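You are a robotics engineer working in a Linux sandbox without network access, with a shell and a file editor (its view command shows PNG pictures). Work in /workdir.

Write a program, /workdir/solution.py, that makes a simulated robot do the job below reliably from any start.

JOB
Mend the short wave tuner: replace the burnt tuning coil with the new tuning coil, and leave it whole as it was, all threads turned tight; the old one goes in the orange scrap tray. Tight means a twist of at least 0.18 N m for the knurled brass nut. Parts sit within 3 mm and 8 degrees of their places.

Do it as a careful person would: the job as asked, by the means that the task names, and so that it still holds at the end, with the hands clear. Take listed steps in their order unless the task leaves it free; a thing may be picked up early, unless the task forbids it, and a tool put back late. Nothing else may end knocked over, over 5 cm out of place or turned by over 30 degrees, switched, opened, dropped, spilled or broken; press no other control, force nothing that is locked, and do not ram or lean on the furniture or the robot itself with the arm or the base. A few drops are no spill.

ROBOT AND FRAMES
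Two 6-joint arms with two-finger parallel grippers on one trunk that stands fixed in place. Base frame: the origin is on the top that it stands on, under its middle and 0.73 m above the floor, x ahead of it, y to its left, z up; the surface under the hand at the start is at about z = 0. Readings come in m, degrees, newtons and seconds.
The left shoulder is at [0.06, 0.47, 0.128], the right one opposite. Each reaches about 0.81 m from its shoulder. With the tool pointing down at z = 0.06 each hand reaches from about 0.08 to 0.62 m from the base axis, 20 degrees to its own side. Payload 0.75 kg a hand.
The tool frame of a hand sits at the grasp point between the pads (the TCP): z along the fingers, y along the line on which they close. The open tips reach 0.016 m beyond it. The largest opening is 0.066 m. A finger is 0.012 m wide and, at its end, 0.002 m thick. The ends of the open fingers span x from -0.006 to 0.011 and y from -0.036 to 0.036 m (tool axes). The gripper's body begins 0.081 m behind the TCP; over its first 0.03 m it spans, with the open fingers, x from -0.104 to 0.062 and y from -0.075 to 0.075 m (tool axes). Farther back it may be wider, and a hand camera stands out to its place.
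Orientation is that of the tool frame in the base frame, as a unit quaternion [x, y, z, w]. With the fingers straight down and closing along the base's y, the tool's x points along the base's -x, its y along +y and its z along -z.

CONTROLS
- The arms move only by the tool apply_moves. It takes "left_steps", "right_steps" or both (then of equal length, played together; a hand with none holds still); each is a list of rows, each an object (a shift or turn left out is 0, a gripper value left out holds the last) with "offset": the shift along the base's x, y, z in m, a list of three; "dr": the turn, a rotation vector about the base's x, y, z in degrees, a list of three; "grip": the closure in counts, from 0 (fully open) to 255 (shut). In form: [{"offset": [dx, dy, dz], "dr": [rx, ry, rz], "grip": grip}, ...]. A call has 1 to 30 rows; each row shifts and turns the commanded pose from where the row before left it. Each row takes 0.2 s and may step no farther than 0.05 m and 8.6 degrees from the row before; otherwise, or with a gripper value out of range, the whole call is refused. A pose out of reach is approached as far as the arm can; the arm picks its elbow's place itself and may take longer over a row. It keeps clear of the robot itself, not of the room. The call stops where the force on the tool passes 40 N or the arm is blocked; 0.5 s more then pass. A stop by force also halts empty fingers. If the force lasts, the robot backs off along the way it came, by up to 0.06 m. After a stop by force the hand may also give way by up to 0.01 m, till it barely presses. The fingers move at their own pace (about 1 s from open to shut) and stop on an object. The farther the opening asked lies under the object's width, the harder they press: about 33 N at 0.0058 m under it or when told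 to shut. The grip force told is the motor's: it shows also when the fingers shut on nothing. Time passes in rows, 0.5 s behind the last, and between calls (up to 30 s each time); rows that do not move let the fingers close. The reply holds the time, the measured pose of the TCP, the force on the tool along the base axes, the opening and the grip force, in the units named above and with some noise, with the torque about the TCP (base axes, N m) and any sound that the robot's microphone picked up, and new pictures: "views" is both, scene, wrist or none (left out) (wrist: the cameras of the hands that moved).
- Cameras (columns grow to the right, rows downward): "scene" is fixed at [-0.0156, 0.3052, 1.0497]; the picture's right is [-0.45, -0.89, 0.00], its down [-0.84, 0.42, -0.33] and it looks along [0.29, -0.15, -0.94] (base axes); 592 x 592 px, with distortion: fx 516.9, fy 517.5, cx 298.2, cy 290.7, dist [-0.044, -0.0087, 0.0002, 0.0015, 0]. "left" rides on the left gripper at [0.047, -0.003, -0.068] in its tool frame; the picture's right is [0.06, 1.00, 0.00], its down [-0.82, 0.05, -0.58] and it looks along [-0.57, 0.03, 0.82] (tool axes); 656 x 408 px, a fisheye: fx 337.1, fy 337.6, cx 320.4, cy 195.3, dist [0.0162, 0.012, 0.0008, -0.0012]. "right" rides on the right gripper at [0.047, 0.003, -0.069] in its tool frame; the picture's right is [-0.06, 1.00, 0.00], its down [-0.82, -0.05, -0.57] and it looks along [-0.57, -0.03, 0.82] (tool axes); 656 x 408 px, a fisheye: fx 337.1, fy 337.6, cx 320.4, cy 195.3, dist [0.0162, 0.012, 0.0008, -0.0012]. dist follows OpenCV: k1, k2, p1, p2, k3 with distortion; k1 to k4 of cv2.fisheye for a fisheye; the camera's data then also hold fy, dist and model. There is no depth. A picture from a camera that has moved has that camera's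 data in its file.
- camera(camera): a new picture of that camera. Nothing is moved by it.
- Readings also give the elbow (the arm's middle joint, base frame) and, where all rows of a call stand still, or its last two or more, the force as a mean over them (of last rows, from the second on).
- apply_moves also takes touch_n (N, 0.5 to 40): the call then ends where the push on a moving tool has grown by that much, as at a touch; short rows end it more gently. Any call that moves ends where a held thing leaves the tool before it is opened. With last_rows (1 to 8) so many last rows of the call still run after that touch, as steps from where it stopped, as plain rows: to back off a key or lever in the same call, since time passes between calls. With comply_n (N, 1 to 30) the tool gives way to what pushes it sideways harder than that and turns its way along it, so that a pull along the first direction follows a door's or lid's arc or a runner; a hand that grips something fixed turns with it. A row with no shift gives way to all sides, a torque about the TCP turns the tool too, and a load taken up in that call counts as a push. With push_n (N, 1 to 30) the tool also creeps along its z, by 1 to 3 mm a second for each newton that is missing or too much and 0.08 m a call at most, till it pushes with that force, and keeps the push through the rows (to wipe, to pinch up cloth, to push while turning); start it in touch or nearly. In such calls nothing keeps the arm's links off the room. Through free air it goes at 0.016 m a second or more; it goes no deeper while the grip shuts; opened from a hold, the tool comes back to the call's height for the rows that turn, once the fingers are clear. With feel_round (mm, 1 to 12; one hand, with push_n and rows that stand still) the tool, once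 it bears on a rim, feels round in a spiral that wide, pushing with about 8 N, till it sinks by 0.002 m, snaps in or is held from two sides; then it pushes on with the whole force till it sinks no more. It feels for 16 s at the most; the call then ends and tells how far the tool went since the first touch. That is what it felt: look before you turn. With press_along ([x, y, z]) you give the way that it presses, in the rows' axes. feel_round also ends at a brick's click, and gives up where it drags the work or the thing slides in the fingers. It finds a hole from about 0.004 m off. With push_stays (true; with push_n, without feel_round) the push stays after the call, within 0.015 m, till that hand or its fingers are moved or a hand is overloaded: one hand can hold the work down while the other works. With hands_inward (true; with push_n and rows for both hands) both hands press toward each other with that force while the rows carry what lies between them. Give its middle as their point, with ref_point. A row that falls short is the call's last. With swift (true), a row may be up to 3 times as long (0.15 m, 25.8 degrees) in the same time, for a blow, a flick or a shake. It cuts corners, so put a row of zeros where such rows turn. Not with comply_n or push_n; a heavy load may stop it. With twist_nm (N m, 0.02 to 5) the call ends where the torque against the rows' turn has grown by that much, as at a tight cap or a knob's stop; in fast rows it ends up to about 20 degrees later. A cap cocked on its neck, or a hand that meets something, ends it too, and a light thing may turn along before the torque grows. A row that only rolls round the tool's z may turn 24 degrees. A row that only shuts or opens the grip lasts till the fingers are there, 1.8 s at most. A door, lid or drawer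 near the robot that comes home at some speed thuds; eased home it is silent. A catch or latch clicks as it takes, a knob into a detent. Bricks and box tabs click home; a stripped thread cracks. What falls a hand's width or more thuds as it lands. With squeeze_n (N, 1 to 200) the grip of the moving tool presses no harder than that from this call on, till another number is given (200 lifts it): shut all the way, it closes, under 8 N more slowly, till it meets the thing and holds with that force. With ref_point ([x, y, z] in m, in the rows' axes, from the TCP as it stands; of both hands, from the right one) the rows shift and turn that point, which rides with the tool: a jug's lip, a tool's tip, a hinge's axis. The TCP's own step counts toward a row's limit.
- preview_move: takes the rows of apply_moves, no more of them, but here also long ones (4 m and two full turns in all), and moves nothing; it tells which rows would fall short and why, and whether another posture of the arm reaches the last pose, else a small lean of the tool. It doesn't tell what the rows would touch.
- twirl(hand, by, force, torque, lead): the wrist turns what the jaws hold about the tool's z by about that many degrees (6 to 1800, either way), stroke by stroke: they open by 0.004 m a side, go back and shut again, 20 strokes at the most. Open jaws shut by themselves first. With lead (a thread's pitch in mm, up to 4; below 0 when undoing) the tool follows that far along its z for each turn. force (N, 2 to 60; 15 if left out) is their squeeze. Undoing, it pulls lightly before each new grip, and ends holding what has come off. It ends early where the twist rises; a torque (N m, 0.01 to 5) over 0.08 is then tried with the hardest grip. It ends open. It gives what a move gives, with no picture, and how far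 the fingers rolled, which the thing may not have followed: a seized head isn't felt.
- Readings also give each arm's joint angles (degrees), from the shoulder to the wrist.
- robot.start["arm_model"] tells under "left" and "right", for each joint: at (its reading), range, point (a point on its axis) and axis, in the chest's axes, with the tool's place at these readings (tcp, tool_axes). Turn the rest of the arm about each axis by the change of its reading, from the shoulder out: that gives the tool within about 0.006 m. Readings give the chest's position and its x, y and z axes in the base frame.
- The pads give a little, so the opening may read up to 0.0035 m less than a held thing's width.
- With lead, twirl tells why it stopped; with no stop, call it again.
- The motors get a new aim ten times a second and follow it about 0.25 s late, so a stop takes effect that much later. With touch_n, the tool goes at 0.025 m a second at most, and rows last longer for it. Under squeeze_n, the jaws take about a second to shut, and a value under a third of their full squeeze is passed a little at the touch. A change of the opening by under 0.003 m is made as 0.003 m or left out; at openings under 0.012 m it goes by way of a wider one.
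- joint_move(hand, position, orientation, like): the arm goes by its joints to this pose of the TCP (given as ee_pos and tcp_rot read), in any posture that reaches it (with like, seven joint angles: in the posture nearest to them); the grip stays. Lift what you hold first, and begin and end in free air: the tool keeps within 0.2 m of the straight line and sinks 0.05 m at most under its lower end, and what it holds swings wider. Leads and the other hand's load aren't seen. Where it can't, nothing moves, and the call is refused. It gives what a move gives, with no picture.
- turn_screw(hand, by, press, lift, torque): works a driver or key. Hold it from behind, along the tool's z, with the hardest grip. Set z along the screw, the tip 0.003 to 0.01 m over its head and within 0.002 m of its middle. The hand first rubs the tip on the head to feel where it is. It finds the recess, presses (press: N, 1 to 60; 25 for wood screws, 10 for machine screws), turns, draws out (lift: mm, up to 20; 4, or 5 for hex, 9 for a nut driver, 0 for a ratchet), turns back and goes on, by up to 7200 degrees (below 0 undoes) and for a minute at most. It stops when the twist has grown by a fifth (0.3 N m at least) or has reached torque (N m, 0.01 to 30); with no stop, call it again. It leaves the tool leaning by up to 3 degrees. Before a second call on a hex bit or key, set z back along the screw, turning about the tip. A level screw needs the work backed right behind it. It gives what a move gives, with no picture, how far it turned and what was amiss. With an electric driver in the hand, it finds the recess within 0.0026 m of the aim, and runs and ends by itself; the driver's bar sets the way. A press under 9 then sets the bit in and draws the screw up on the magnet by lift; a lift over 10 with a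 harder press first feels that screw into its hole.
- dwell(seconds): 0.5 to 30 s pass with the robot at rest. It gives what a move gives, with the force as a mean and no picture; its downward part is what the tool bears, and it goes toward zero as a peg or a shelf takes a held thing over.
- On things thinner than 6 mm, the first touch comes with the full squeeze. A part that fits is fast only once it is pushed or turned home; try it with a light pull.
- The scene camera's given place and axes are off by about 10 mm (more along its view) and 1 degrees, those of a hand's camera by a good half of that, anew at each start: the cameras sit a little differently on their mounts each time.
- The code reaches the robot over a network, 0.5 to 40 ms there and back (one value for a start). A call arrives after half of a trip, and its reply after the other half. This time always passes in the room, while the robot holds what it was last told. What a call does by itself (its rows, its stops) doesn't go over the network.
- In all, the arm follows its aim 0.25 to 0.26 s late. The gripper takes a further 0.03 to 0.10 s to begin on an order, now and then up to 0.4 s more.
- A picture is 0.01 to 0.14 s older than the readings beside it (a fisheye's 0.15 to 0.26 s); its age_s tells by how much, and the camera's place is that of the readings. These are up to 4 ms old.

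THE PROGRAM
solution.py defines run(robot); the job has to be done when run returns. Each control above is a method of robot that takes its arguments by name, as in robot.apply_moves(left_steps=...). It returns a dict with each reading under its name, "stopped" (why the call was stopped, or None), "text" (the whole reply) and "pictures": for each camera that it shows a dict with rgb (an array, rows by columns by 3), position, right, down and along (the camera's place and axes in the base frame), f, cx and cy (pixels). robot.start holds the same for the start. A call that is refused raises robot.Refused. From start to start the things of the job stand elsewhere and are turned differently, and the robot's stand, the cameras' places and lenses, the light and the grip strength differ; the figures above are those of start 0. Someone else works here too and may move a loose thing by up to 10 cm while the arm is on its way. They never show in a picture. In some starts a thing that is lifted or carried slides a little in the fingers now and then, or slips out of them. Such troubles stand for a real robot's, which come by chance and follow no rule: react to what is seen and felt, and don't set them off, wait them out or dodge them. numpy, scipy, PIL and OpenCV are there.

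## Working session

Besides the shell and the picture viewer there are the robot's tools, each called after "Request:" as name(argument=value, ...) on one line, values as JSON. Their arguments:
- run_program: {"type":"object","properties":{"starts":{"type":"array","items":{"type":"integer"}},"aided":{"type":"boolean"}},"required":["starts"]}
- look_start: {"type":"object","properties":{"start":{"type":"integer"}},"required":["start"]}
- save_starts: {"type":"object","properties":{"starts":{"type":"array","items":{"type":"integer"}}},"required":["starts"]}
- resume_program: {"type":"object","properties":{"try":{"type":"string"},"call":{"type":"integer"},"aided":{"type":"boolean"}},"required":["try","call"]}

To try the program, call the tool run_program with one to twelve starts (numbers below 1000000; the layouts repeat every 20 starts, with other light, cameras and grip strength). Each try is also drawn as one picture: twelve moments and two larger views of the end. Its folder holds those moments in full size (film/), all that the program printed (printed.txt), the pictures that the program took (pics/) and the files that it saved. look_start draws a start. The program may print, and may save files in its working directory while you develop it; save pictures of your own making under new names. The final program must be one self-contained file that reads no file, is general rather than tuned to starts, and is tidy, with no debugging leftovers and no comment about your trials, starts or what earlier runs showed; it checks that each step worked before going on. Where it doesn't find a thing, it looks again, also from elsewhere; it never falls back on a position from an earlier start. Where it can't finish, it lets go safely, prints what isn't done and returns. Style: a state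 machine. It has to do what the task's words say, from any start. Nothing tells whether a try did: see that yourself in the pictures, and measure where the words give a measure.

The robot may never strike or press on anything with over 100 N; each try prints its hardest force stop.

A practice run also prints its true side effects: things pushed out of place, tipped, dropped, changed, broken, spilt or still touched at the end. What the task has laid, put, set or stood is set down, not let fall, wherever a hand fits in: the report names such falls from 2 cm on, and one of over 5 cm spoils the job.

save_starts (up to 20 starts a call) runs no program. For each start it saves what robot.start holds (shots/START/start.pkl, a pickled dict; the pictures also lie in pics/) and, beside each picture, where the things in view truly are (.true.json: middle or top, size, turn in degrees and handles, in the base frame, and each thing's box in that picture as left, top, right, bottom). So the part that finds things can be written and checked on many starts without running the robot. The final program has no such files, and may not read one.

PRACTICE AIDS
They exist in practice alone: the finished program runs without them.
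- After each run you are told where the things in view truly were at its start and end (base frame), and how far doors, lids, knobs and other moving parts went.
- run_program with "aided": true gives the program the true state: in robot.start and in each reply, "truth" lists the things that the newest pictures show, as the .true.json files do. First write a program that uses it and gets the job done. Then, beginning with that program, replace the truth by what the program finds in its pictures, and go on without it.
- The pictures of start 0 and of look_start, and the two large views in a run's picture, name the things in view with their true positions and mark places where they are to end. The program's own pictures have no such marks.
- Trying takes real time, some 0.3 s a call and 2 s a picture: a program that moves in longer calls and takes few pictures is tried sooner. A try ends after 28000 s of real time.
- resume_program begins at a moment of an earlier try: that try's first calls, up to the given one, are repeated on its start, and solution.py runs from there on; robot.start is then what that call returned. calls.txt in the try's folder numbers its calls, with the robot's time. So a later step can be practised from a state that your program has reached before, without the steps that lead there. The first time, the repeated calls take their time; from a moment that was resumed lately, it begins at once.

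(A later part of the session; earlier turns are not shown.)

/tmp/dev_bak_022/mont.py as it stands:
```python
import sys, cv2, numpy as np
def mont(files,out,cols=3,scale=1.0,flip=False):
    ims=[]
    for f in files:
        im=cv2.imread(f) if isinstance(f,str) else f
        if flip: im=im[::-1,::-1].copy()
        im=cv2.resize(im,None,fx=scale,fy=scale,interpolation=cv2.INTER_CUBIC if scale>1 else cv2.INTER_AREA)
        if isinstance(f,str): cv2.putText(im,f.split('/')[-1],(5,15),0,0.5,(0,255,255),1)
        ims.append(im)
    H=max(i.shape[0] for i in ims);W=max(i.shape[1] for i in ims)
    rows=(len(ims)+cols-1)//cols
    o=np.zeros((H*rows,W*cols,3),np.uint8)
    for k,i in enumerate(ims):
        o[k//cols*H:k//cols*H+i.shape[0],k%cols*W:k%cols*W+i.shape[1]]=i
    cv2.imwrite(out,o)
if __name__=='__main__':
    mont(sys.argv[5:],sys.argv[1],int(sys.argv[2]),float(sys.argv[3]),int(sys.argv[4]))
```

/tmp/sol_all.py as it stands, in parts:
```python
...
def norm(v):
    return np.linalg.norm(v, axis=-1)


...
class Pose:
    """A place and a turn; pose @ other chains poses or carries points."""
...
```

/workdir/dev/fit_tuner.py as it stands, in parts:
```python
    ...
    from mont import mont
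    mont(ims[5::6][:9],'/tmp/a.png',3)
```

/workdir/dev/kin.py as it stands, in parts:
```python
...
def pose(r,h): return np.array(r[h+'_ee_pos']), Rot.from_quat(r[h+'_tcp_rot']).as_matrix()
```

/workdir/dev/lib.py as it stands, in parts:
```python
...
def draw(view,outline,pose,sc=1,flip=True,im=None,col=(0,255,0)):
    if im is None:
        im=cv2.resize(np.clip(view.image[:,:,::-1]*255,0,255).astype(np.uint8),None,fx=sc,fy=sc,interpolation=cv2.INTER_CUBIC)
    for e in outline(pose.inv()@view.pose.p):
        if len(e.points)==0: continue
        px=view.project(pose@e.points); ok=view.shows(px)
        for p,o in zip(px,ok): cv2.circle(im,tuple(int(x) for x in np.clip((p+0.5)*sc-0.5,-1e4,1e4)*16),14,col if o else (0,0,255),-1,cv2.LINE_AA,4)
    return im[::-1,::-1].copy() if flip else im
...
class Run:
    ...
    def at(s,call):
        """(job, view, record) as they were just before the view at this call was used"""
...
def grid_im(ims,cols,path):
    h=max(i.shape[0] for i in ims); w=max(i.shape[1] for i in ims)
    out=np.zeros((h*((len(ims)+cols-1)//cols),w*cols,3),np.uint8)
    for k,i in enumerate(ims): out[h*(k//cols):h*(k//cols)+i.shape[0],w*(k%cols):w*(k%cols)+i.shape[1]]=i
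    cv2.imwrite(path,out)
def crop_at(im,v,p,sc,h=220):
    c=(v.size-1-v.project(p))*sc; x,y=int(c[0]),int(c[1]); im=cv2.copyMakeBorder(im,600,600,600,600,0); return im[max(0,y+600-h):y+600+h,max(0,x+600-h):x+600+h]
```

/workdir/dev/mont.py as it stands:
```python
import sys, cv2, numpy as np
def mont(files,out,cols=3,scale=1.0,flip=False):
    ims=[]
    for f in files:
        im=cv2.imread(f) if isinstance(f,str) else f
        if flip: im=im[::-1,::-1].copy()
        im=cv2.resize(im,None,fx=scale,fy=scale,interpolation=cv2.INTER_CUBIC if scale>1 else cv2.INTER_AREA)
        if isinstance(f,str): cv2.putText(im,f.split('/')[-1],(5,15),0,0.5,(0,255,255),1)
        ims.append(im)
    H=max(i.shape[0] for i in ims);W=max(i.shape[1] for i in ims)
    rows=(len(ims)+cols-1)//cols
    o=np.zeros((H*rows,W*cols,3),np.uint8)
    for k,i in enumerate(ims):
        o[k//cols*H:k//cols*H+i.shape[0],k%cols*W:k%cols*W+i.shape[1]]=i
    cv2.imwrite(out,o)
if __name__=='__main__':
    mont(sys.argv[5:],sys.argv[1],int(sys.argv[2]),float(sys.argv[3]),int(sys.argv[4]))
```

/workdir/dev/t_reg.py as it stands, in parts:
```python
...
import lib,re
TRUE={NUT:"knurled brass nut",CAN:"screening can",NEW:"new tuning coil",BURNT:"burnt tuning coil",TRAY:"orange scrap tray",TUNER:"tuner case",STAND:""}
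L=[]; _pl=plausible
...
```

```bash
cd /workdir/dev; ./L 023_start12 52 70 140 | grep -v head; ./L 023_start12 470 556 140 | grep -v "settle\|exert\|head\|tray\|stand\|feel\|see nut"; echo; ./L 023_start15 365 472 140 | grep -v "settle\|exert\|head\|tray\|stand\|see nut\|burnt"
```

```text
  52   tuner True 1 89/0.74 rod moved in view [-0.1  0.3  0. ] err [-2.6  4.   0. ] tilt 0/0
  52   see nut 66/0.92 [342.3  14.  141.5] rod err [-2.7  4.  -0. ] tilt 1/0
  53   settle True 1 [ 0.2 -0.4  0.7 -0.4  0.7  0.1]
  54 gripped l w 25.2 up 0.5 tw -0.09 load [ -1.1   0.3 141.5]
  55   roll -289.7 l w 25.2 up -0.4 tw -0.06 load [ -0.3   0.9 141.7]
  56   exert [0. 0. 0.] l w 25.2 up 1.4 tw 0.03 load [ -0.3   0.8 141.7]
  58   roll 289.6 l w 40.1 up -0.6 tw 0.04 tool [ -2.3   1.  148.2]
  60   tuner True 1 108/0.76 rod moved in view [-0.7  0.5  0.2] err [-3.2  4.7  0. ] tilt 0/0
  60   see nut 68/0.94 [342.2  14.2 142.2] rod err [-2.8  4.2 -0.3] tilt 0/0
  67   settle False 7 [-0.6  0.5  3.9  0.2  0.2  0.2]
  67 PRINT Trouble in taking off the nut: the fingers do not get round the nut
  67 STATE recover
  69 STATE take_off_nut
 472 gripped l w 31.4 up -0.2 tw 0.04 load [  0.    0.5 126. ]
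 472   stripe 11.6
 473   roll -78.6 l w 31.4 up -0.3 tw -0.05 load [  0.5   0.7 126. ]
 475   hold True 8 65/0.62 change [ 0.7 -0.  -0.5 -0.3  0.9  0. ] err [-3.2  4.1  0.1] tilt 1/0
 475   stripe 89.5
 476   roll 0.0 l w 31.4 up 0.0 tw -0.03 load [ -0.2   0.5 126.1]
 494 !! ['heard: snap']
 501   see can 102/0.80 [ 242.1 -110.7   82.4]  err [-2.   5.8  0.4] tilt 1/0
 501 plan can ('left', 40, array([70.9, 31.5, 83.8,  8.7, 24.1, -7.2]))
 501 MISCHIEF can lie
 506   see can 99/0.83 [ 241.5 -113.    84.8]  err [-2.4  2.5  2.8] tilt 1/0
 511 gripped l w 52.8 up 1.1 tw -0.02 load [-103.3 -126.6   84.9]
 521   hold False 8 9/0.19 change [0. 0. 0. 0. 0. 0.] err [-2.   0.7  3.2] tilt 1/1
 524   hold True 3 33/0.70 change [ 1.1 -0.  -0.6  0.1  1.  -0.1] err [-5.7  0.   3.2] tilt 90/91
 528 lowered -0.8 l w 51.6 up 10.9 tw -0.02 load [-131.5  209.7   35.3]
 534   see can 66/0.92 [213.5 223.1  36.3]  err [-2.9  1.7 -0.3] tilt 91/90
 537   see can 71/0.99 [278.8 191.7  37.9]  err [-2.7  1.1  0.5] tilt 89/90
 537 plan can ('left', 130, array([ 68.5,  -3.1, 145.2, -75. ,  26.7, 113.4]))
 537 MISCHIEF can invert
 540   see can 54/0.57 [210.  221.9  39.9]  err [-6.6  0.2  2.8] tilt 90/90
 540 PRINT Trouble in putting the can back: the can is not where it was
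 540 STATE recover
 540 STATE put_on_can
 544   see can 70/0.97 [278.7 191.9  38.2]  err [-2.8  1.4  0.7] tilt 89/90
 544 plan can ('left', -62, array([  46.4,   22.3,   99.7,   13.8,   81.9, -162.2]))
 547   see can 13/0.18 None  
 547 PRINT Trouble in putting the can back: the can is not where it was
 547 STATE recover
 547 STATE put_on_can
 551   see can 42/0.98 [277.6 193.3  38.5]  err [-3.9  2.8  1.6] tilt 90/90
 551 plan can ('left', -62, array([  46.2,   22.7,   99.4,   14.1,   83. , -162.4]))
 554   see can 17/0.13 None  
 554 PRINT Trouble in putting the can back: the can is not where it was
 554 STATE recover
 554 STATE put_on_can

 366   see can 97/0.87 [ 246.1 -220.    82.4]  err [ 1.  -4.   0.4] tilt 0/0
 368 gripped r w 52.1 up 3.1 tw 0.07 load [-100.6 -126.3   82.5]
 372   feel 7.0 True 4 r w 52.1 up -1.2 tw -0.00 load [-100.4 -125.5   90.3]
 375   hold False 8 10/0.22 change [0. 0. 0. 0. 0. 0.] err [ 1.2 -5.6  1.1] tilt 1/0
 379   hold True 3 31/0.70 change [ 0.9  0.1 -1.1  0.   0.1 -0. ] err [ 0.5 -3.6  2.7] tilt 90/90
 381   feel -7.6 False 1 r w 51.7 up 8.3 tw -0.18 load [-131.1 -141.1   37.5]
 381 lowered 1.4 r w 51.7 up 8.3 tw -0.18 load [-131.1 -141.1   37.5]
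 387   see can 59/0.82 [ 216.  -233.8   36.7]  err [ 1.3 -3.  -0.1] tilt 90/90
 390   see can 86/0.65 [ 216.1 -234.4   37.7]  err [ 1.3 -3.5  1. ] tilt 90/90
 390 plan can ('right', 130, array([  43.9,   24.3,  102.5,   17.8,   90.6, -166.8]))
 390 MISCHIEF can invert
 393   see can 12/0.26 None  
 393 PRINT Trouble in putting the can back: the can is not where it was
 393 STATE recover
 393 STATE put_on_can
 397   see can 66/0.92 [ 282.7 -206.    37.4]  err [ 1.5 -2.9  0.4] tilt 90/90
 397 plan can ('right', -62, array([  44.1,   21.5,  101.9,   14.3,   82.8, -165.7]))
 400   see can 12/0.16 None  
 400 PRINT Trouble in putting the can back: the can is not where it was
 400 STATE recover
 400 STATE put_on_can
 404   see can 42/0.93 [ 281.6 -207.5   38.6]  err [ 0.4 -4.4  1.9] tilt 90/90
 404 plan can ('right', 55, array([42.9, 25.9, 97.4, 16. , 90.4, 13.2]))
 407   see can 26/0.47 [ 281.1 -207.5   37.9]  err [-0.2 -4.3  0.4] tilt 89/90
 412 gripped r w 52.6 up 0.1 tw -0.02 load [ -65.6 -112.6   38.5]
 416   feel 7.0 True 4 r w 52.6 up -1.4 tw -0.02 load [ -64.3 -112.1   46.4]
 419   hold True 8 25/0.69 change [-0.3  0.   0.9 -0.1  1.8  0.2] err [ 0.8 -4.5  1.4] tilt 90/90
 424   hold False 8 22/0.22 change [0. 0. 0. 0. 0. 0.] err [-17.3  15.8 -30.4] tilt 1/121
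 432   feel -12.4 False 1 r w 51.7 up 6.1 tw 0.03 load [  9.9  -6.8 150. ]
 435 !! ['stopped in row 3 (right hand): the held thing left the tool; the commanded pose is now the measured one']
 439 !! ['stopped in row 1 (right hand): the held thing left the tool; the commanded pose is now the measured one']
 444   feel -8.8 False 5 r w 0.0 up 5.7 tw 0.03 load [-17.9  15.5 144.2]
 444 PRINT Trouble in putting the can back: the can has left the fingers
 444 STATE recover
 450   see can 0/0.00 None  
 452   reset aim [-0.8 -0.6 -0.4 -0.8 -0.1 -0.6]
 454   see can 0/0.00 None  
 457   see can 56/0.77 [ 469.4 -293.2   37.2]  err [ 3.  -5.7 -0.4] tilt 89/90
 457 STATE put_on_can
 460   see can 59/0.95 [ 467.3 -293.6   37.1]  err [ 0.8 -6.1 -0.4] tilt 89/90
 460 plan can ('right', -62, array([  10.9,   19.9,  107.1,   46.6,   51.3, -143.6]))
 463   see can 43/0.60 [ 431.8 -230.6   36.8]  err [ 0.2 -6.1  0.2] tilt 91/90
 463 PRINT Trouble in putting the can back: the can is not where it was
 463 STATE recover
 463 STATE put_on_can
 467   see can 57/0.88 [ 433.7 -230.5   36. ]  err [ 2.  -6.  -0.1] tilt 91/90
 467 plan can ('right', -62, array([ 42. ,  28.4,  90.8, -26.2,  71.1, 112.7]))
 470   see can 39/0.54 [ 467.7 -292.7   37.3]  err [ 1.  -5.3  0.5] tilt 90/90
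 470 PRINT Trouble in putting the can back: the can is not where it was
 470 STATE recover
 470 STATE put_on_can
```

```bash
cd /workdir/dev; cat > t_a.py <<'EOF'
from lib import *
ims=[]
for name,calls in (('023_start12',(521,524,534,537,540,547,551)),('023_start15',(387,390,393,400,407,419,424,460,463,467,470))):
  r=Run(name)
  for call in calls:
    job,view,rec=r.at(call)
    t=[t for t in (rec['truth'] or []) if 'screening' in t['name']]
    c=np.array(t[0]['centre']); sc=max(0.8,min(2.5,9*norm(view.pose.p-c)))
    im=draw(view,lambda e:[],Pose(),sc=sc)
    cr=crop_at(im,view,c,sc,125).copy(); cv2.putText(cr,f"{rec['call']}",(5,20),0,0.7,(0,0,255),2); ims.append(cr)
grid_im(ims,6,'/tmp/a.png')
EOF
python3 t_a.py
```

```text
(no output)
```

```bash
cd /workdir; wc -l dev/p*.py; ls runs | tail -20; ls -la /tmp/a.png
```

```text
  118 dev/p1_geometry.py
  309 dev/p2_arm.py
  269 dev/p3_vision.py
  265 dev/p4_things.py
   92 dev/p5_survey.py
   92 dev/p6_room.py
  219 dev/p7_bench.py
  306 dev/p8_hands.py
  347 dev/p9_job.py
   13 dev/plot.py
 2030 total
017_start2
018_start0
018_start2
018_start5
019_start0
019_start10
019_start16
019_start2
020_start10
021_start10
022_start1
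022_start11
022_start3
022_start4
022_start6
022_start7
022_start8
022_start9
023_start12
023_start15
-rw-r--r-- 1 agent agent 1310608 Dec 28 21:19 /tmp/a.png
```

```bash
cd /workdir; cat dev/p1_geometry.py dev/p2_arm.py
```

```text
"""Mend the short wave tuner: change its burnt tuning coil for the new one.

The hand cameras measure everything against the tuner itself, which also tells
how far each arm truly is from its readings.  A state machine then takes off
the nut, the can and the burnt coil, and puts on the new coil, the can and the
nut.  Lengths are in metres, angles in radians unless a name says otherwise.
"""
from collections import namedtuple
from itertools import product

import cv2
import numpy as np
from scipy.linalg import block_diag
from scipy.ndimage import gaussian_filter1d
from scipy.spatial.distance import cdist
from scipy.spatial.transform import Rotation

MM = 0.001
DEG = np.pi / 180
X, Y, Z = np.eye(3)


class Trouble(Exception):
    """A step did not work out."""


# ---------------------------------------------------------------- geometry

def turn(vector):
    return cv2.Rodrigues(np.asarray(vector, float))[0]


def turn_of(matrix):
    return Rotation.from_matrix(matrix).as_rotvec()


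def norm(v):
    return np.linalg.norm(v, axis=-1)


def unit(v):
    return v / np.maximum(norm(v), 1e-12)[..., None]


def cross(a, b):
    return a[..., [1, 2, 0]] * b[..., [2, 0, 1]] - a[..., [2, 0, 1]] * b[..., [1, 2, 0]]


def heading(v):
    return np.arctan2(v[1], v[0])


def level(angle):
    return np.array([np.cos(angle), np.sin(angle), 0.0])


def wrap(angle, period=2 * np.pi):
    return (angle + period / 2) % period - period / 2


def swing(a, b):
    """The shortest turn that takes direction a to direction b."""
    axis = cross(a, b)
    return turn(unit(axis) * np.arctan2(norm(axis), a @ b))


class Pose:
    """A place and a turn; pose @ other chains poses or carries points."""

    def __init__(self, p=(0, 0, 0), R=np.eye(3)):
        self.p, self.R = np.array(p, float), R

    def __matmul__(self, other):
        if isinstance(other, Pose):
            return Pose(self.p + self.R @ other.p, self.R @ other.R)
        return np.asarray(other) @ self.R.T + self.p

    def __add__(self, shift):
        return Pose(self.p + shift, self.R)

    def __sub__(self, shift):
        return Pose(self.p - shift, self.R)

    def change_from(self, other):
        return np.r_[self.p - other.p, turn_of(self.R @ other.R.T)]

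    def moved(self, change):
        return Pose(self.p + change[:3], turn(change[3:]) @ self.R)

    def inv(self):
        return Pose(-self.R.T @ self.p, self.R.T)

    @property
    def axis(self):
        return self.R[:, 2]


def upright(p, yaw=0.0):
    return Pose(p, turn(Z * yaw))


def pointing(p, yaw, lean=0.0):
    """A tool pose, fingers down, whose camera looks to `yaw`; `lean` lifts the tips that way."""
    return Pose(p, turn(Z * yaw) @ turn(-Y * lean) @ np.diag([-1.0, 1.0, -1.0]))


def lever(arm):
    """How a small shift and turn about one point read at another point, `arm` away."""
    matrix = np.eye(6)
    matrix[:3, 3:] = cross(np.eye(3), arm).T
    return matrix


def spread(shift, angle):
    """Covariance of a pose from its standard deviations."""
    return np.diag(np.r_[np.broadcast_to(shift, 3), np.broadcast_to(angle, 3)] ** 2)


# ---------------------------------------------------------------- the arms

JOINTS = [0, 1, 3, 4, 5, 6]
SHOULDER, WRIST, ALL_JOINTS = 1, [3, 4, 5], [0, 1, 2, 3, 4, 5]
OPENING, LIGHT_PUSH, LIGHT_PULL = 0.066, 4.5, 7.0
STIFFNESS = np.array([43.0, 265.0, 227.0, 10.0, 37.0, 10.4])
FRICTION_BAND = np.array([0.27, 0.6, 0.45, 0.15, 0.18, 0.35]) * DEG
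# Joint zeros, shift of the arm's foot, give of shoulder and elbow, camera shift and turn.
ERROR_SIZES = np.r_[np.array([1.2, 1.0, 1.2, 3.0, 2.0, 3.0]) * DEG, [4 * MM] * 3, [0.005] * 2,
                    4 * MM, 4 * MM, 7 * MM, [0.4 * DEG] * 3]


class Arm:
    """Kinematics of one arm, with the errors of its readings as far as they are known.

    `q` holds the joint readings and `aim` the commanded joints.  They differ by
    the arm's droop and by a slack that friction keeps within `band` of `bias`.
    """

    def __init__(self, name, start):
        model, chest = start["arm_model"][name], np.array(start["chest position"])
        self.name = name
        self.zero = np.array(model["at"])[JOINTS] * DEG
        self.limits = np.array(model["range"])[JOINTS] * DEG
        self.points = np.array(model["point"])[JOINTS] + chest
        self.axes = unit(np.array(model["axis"])[JOINTS])
        self.tcp = Pose(model["tcp"] + chest, Rotation.from_matrix(np.transpose(model["tool_axes"])).as_matrix())
        self.shoulder = self.points[1]
        self.side = np.sign(self.shoulder[1])
        self.clockwise = np.sign(self.axes[5] @ self.tcp.axis)
        self.errors = np.zeros(len(ERROR_SIZES))
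        self.bias, self.band = np.zeros(6), FRICTION_BAND.copy()
        self.held, self.knows_aim = None, True
        self.read(start)
        self.given_mount = self.chain(self.q)[0].inv() @ camera_pose(start["pictures"][name])
        self.aim = self.q + self.droop(self.q)
        aimed, _, axes = self.chain(self.aim)
        off_plumb = pointing(aimed.p, 0.0).change_from(aimed)[3:]
        if norm(off_plumb) < 2 * DEG:
            self.aim += self.band * (np.linalg.pinv(axes.T * self.band) @ off_plumb)

    @property
    def rolled(self):
        return self.clockwise * self.q[5]

    def spans(self, part):
        return abs(self.width - 2 * part.radius + 1 * MM) < 4 * MM

    def read(self, reply):
        key = self.name + "_"
        pose = Pose(reply[key + "ee_pos"], Rotation.from_quat(reply[key + "tcp_rot"]).as_matrix())
        coarse = np.array(reply[key + "joint angles"])[JOINTS] * DEG
        at, joints, axes = self.chain(coarse)
        weights = np.r_[[1 / (0.1 * MM)] * 3, [1 / (0.05 * DEG)] * 3]
        rows = self.jacobian(at.p, joints, axes) * weights[:, None]
        self.q = coarse + np.linalg.solve(rows.T @ rows + np.eye(6) / (0.04 * DEG) ** 2,
                                          rows.T @ (weights * pose.change_from(at)))
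        self.width = reply[key + "gripper_width"]
        wrench, by_shoulder = np.r_[reply[key + "wrist_force"], reply[key + "ft_torque"]], rows[:, SHOULDER] / weights
        self.upthrust = wrench @ by_shoulder / by_shoulder[2]
        self.twist = -wrench[3:] @ pose.axis

    def chain(self, q):
        """The tool's pose as read at joint angles q, with each joint's place and axis."""
        R, t, joints, axes = np.eye(3), np.zeros(3), [], []
        for point, axis, angle in zip(self.points, self.axes, q - self.zero):
            joints.append(R @ point + t)
            axes.append(R @ axis)
            R = R @ turn(axis * angle)
            t = joints[-1] - R @ point
        return Pose(t, R) @ self.tcp, np.array(joints), np.array(axes)

    @staticmethod
    def jacobian(point, joints, axes):
        return np.vstack([cross(axes, point - joints).T, axes.T])

    def true_chain(self, q):
        angles = q + self.errors[:6]
        angles[1:3] += self.errors[9:11] * (q - self.zero)[1:3]
        pose, joints, axes = self.chain(angles)
        return pose + self.errors[6:9], joints + self.errors[6:9], axes

    @property
    def tool(self):
        return self.true_chain(self.q)[0]

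    @property
    def mount(self):
        return self.given_mount.moved(self.errors[11:])

    @property
    def slack(self):
        return self.aim - self.q - self.droop(self.q) - self.bias

    def droop(self, q):
        """How far the command has to lead the joints to carry the arm's own weight."""
        tool, joints, axes = self.chain(q)
        torques = np.zeros(6)
        for count, point, weight in ((2, joints[2], 8.2), (3, joints[4], 6.5), (6, tool @ (-0.1 * Z), 1.2)):
            torques[:count] += weight * cross(axes, point - joints)[:count, 2]
        return torques / STIFFNESS

    def strain(self, force, point=np.zeros(3)):
        """How far the command has to lead the joints for the tool's `point` to exert `force`."""
        tool, joints, axes = self.chain(self.q)
        return self.jacobian(tool @ point, joints, axes)[:3].T @ force / STIFFNESS

    def learn(self, way):
        """Takes the friction's bias and band from the end of a free move, in which the joints last went `way`."""
        surprise = np.clip(self.slack - way * self.band, -0.6 * DEG, 0.6 * DEG) * np.abs(way)
        self.bias = self.bias + 0.35 * surprise
        self.band = np.clip(self.band + 0.15 * way * surprise, 0.5 * FRICTION_BAND, 2.5 * FRICTION_BAND)

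    def sensitivity(self, q, point):
        """How each error moves a pose at `point` that rides with the camera."""
        tool, joints, axes = self.true_chain(q)
        by_joint = self.jacobian(point, joints, axes)
        by_mount = lever(point - tool @ self.mount.p) @ np.kron(np.eye(2), tool.R)
        return np.hstack([by_joint, np.eye(6)[:, :3], (by_joint * (q - self.zero))[:, 1:3], by_mount])

    def solve(self, pose, seed, chain=None):
        """Joint readings near `seed` that truly put the tool at `pose`, or None."""
        q = seed.copy()
        for _ in range(15):
            at, joints, axes = (chain or self.true_chain)(q)
            miss = pose.change_from(at)
            if np.abs(miss).max() < 2e-5:
                return q
            rows = self.jacobian(at.p, joints, axes)
            step = np.linalg.solve(rows.T @ rows + 1e-5 * np.eye(6), rows.T @ miss)
            q += step * min(1, 0.5 / np.abs(step).max())
        return None

    def posture(self, pose):
        """Joint readings for `pose` with the elbow up and a positive wrist bend, or None."""
        wrist = pose @ (self.tcp.inv() @ self.points[4])
        if norm(wrist - self.shoulder) > norm(np.diff(self.points[[1, 2, 4]], axis=0)).sum() - 2 * MM:
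            return None
        swung = wrap(heading(wrist - self.shoulder) - heading(self.points[4] - self.shoulder))
        q = np.array([self.zero[0] + swung * self.axes[0, 2], 0, 90 * DEG, 0, 90 * DEG, 0])
        for _ in range(5):
            _, joints, axes = self.true_chain(q)
            step = np.linalg.lstsq(self.jacobian(joints[4], joints, axes)[:3, :3], wrist - joints[4], rcond=None)[0]
            q[:3] += step * min(1, 0.6 / max(np.abs(step).max(), 1e-9))
        at, _, axes = self.true_chain(q)
        q[3] = np.arctan2(cross(at.axis, pose.axis) @ axes[3], at.axis @ pose.axis)
        q[4] = np.arccos(np.clip(axes[3] @ pose.axis, -1, 1))
        at, _, axes = self.true_chain(q)
        q[5] = turn_of(swing(pose.axis, at.axis) @ pose.R @ at.R.T) @ axes[5]
        q = self.solve(pose, q)
        if q is not None:
            q[[3, 5]] = wrap(q[[3, 5]])
        return q

    def postures(self, poses):
        """Postures for a row of nearby poses, up to the first that is out of reach."""
        found = [self.posture(poses[0])]
        for pose in poses[1:]:
            if self.ease(found[-1]) > 0:
                found.append(self.solve(pose, found[-1]))
        return found

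    def ease(self, q):
        """How far posture q is from joint limits, a stretched elbow and a straight wrist."""
        if q is None:
            return -np.inf
        return min((q - self.limits[:, 0]).min(), (self.limits[:, 1] - q).min(),
                   (q[2] - 12 * DEG) / 2, q[4] - 10 * DEG, 130 * DEG - abs(q[3]))

    def line(self, goal, q):
        """Postures along the straight line from posture q to the true pose `goal`, or None."""
        here = self.true_chain(q)[0]
        change = goal.change_from(here)
        count = int(max(norm(change[:3]) / 0.012, norm(change[3:]) / (5 * DEG))) + 1
        path = []
        for k in range(1, count + 1):
            q = self.solve(here.moved(change * k / count), q)
            if q is None or (q < self.limits[:, 0]).any() or (q > self.limits[:, 1]).any():
                return None
            path.append(q)
        return path


class Robot:
    """The robot's calls, with moves in true places and the joints' friction allowed for."""

    def __init__(self, link):
        self.link = link
        self.left, self.right = Arm("left", link.start), Arm("right", link.start)
        self.arms = (self.left, self.right)
        self.at_rest, self.heard = True, ""

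    def other(self, arm):
        return self.right if arm is self.left else self.left

    def call(self, name, **arguments):
        reply = getattr(self.link, name)(**arguments)
        if "left_ee_pos" in reply:
            for arm in self.arms:
                arm.read(reply)
        self.at_rest, self.heard = name in ("dwell", "camera"), str(reply.get("heard"))
        return reply

    def picture(self, arm):
        if not self.at_rest:
            self.call("dwell", seconds=0.6)
        return self.call("camera", camera=arm.name)["pictures"][arm.name]

    def grip(self, arm, width, squeeze=200):
        counts = int(round(255 * (1 - np.clip(width / OPENING, 0, 1))))
        self.call("apply_moves", **{arm.name + "_steps": [{"grip": counts}]}, squeeze_n=squeeze)

    def command(self, arm, aims):
        """Plays one row for each commanded posture; tells whether all of them ran."""
        poses = [arm.chain(q)[0] for q in [arm.aim] + list(aims)]
        rows = [b.change_from(a) for a, b in zip(poses, poses[1:])]
        steps = [{"offset": row[:3].tolist(), "dr": (row[3:] / DEG).tolist()} for row in rows]
        for first in range(0, len(steps), 30):
            reply = self.call("apply_moves", **{arm.name + "_steps": steps[first:first + 30]})
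            if reply["stopped"] or "out of reach" in reply["text"]:
                arm.aim, arm.knows_aim = arm.q + 0.7 * arm.droop(arm.q), False
                return False
        arm.aim = aims[-1]
        return True

    def reset_aim(self, arm):
        """Makes the commanded pose exactly what it is taken to be, which a stop leaves in doubt."""
        pose, arm.knows_aim = arm.chain(arm.aim)[0], True
        self.call("joint_move", hand=arm.name, position=pose.p.tolist(), like=np.insert(arm.aim / DEG, 2, 0).tolist(),
                  orientation=Rotation.from_matrix(pose.R).as_quat().tolist())

    def shift_aim(self, arm, change, rows):
        return self.command(arm, np.linspace(arm.aim, arm.aim + change, rows + 1)[1:])

    def follow(self, arm, path, pace=0.03, free=True):
        """Goes through the postures of `path`, at about `pace` metres a row."""
        slack, aims = arm.slack, [arm.aim]
        for last, q in zip([arm.q] + list(path), path):
            way = np.sign(q - last) * (np.abs(q - last) > 0.02 * DEG)
            slack = np.where(way, way * arm.band, np.clip(slack, -arm.band / 2, arm.band / 2))
            aims.append(q + arm.droop(q) + arm.bias + slack)
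        aims = np.array(aims)
        poses = [arm.chain(q)[0] for q in aims]
        changes = np.array([b.change_from(a) for a, b in zip(poses, poses[1:])])
        costs = np.max([norm(changes[:, :3]) / pace, norm(changes[:, 3:]) / min(7 * DEG, 5 * pace),
                        np.abs(np.diff(aims, axis=0)).max(1) / (7 * DEG)], axis=0)
        marks = np.r_[0, np.cumsum(costs + 1e-9)]
        speeds = np.r_[0.5, np.ones(int(np.ceil(marks[-1]))), 0.4]
        stops = np.cumsum(speeds) / speeds.sum() * marks[-1]
        done = self.command(arm, np.transpose([np.interp(stops, marks, column) for column in aims.T]))
        if done and free:
            arm.learn(way)
        return done

    def go(self, arm, goal, pace=0.02, free=True):
        path = arm.line(goal, arm.q)
        if path is None or not self.follow(arm, path, pace, free):
            raise Trouble(f"the {arm.name} hand did not get where it had to go")

    def settle(self, arm, goal, across=0.7 * MM, height=1 * MM, angle=1 * DEG, point=np.zeros(3), tries=10):
        """Corrects the pose at the tool's `point`, by the light wrist joints where they suffice."""
        tolerance = np.array([across, across, height, angle, angle, angle])
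        for attempt in range(tries + 1):
            tool, joints, axes = arm.true_chain(arm.q)
            miss = np.r_[goal @ point - tool @ point, goal.change_from(tool)[3:]] / tolerance
            if max(norm(miss[:2]), np.abs(miss[2:]).max()) < 1:
                return True
            if attempt == tries:
                return False
            rows = arm.jacobian(tool @ point, joints, axes) / tolerance[:, None]
            for chosen in (WRIST, [0] + WRIST, [0, 2] + WRIST, ALL_JOINTS):
                step = np.zeros(6)
                step[chosen] = np.linalg.lstsq(rows[:, chosen], miss, rcond=None)[0]
                if np.abs(miss - rows @ step).max() < 0.75:
                    break
            self.follow(arm, [arm.q + step])

    def exert(self, arm, force, point=np.zeros(3), rows=4):
        """Leans the command so that the tool, where it is, exerts about `force`."""
        strain = arm.strain(force, point)
        friction = arm.band * np.clip(strain / (0.3 * arm.band), -1, 1)
        return self.shift_aim(arm, strain + friction - arm.slack, rows)

    def feel(self, arm, rise, point=np.zeros(3)):
        """Lightly raises or lowers the tool's `point`; tells whether nothing held it back.

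        Only the shoulder moves, so that no sticking joint can send the point astray.
        """
        way, goal, moved = np.sign(rise), (arm.tool @ point)[2] + rise, np.inf
        for _ in range(8 + int(abs(rise) / (2 * MM))):
            tool, joints, axes = arm.true_chain(arm.q)
            left = way * (goal - (tool @ point)[2])
            rate = way * arm.jacobian(tool @ point, joints, axes)[2, SHOULDER]
            lead = np.sign(rate) * arm.slack[SHOULDER] - arm.band[SHOULDER]
            if left < 0.7 * MM:
                return True
            if moved < 1 * MM and not -LIGHT_PULL < arm.upthrust < LIGHT_PUSH and way * arm.upthrust < 0:
                break
            step = min(left + 0.5 * MM, 2 * MM) / rate + np.sign(rate) * max(0, -lead) * 0.7
            if not self.shift_aim(arm, np.eye(6)[SHOULDER] * step, 3):
                break
            moved = norm(arm.tool @ point - tool @ point)
        return False

    def roll(self, arm, angle, step=20 * DEG):
        """Turns the tool clockwise about its own axis, by the last joint alone."""
        return self.shift_aim(arm, np.eye(6)[5] * arm.clockwise * angle, int(abs(angle) / step) + 1)
```

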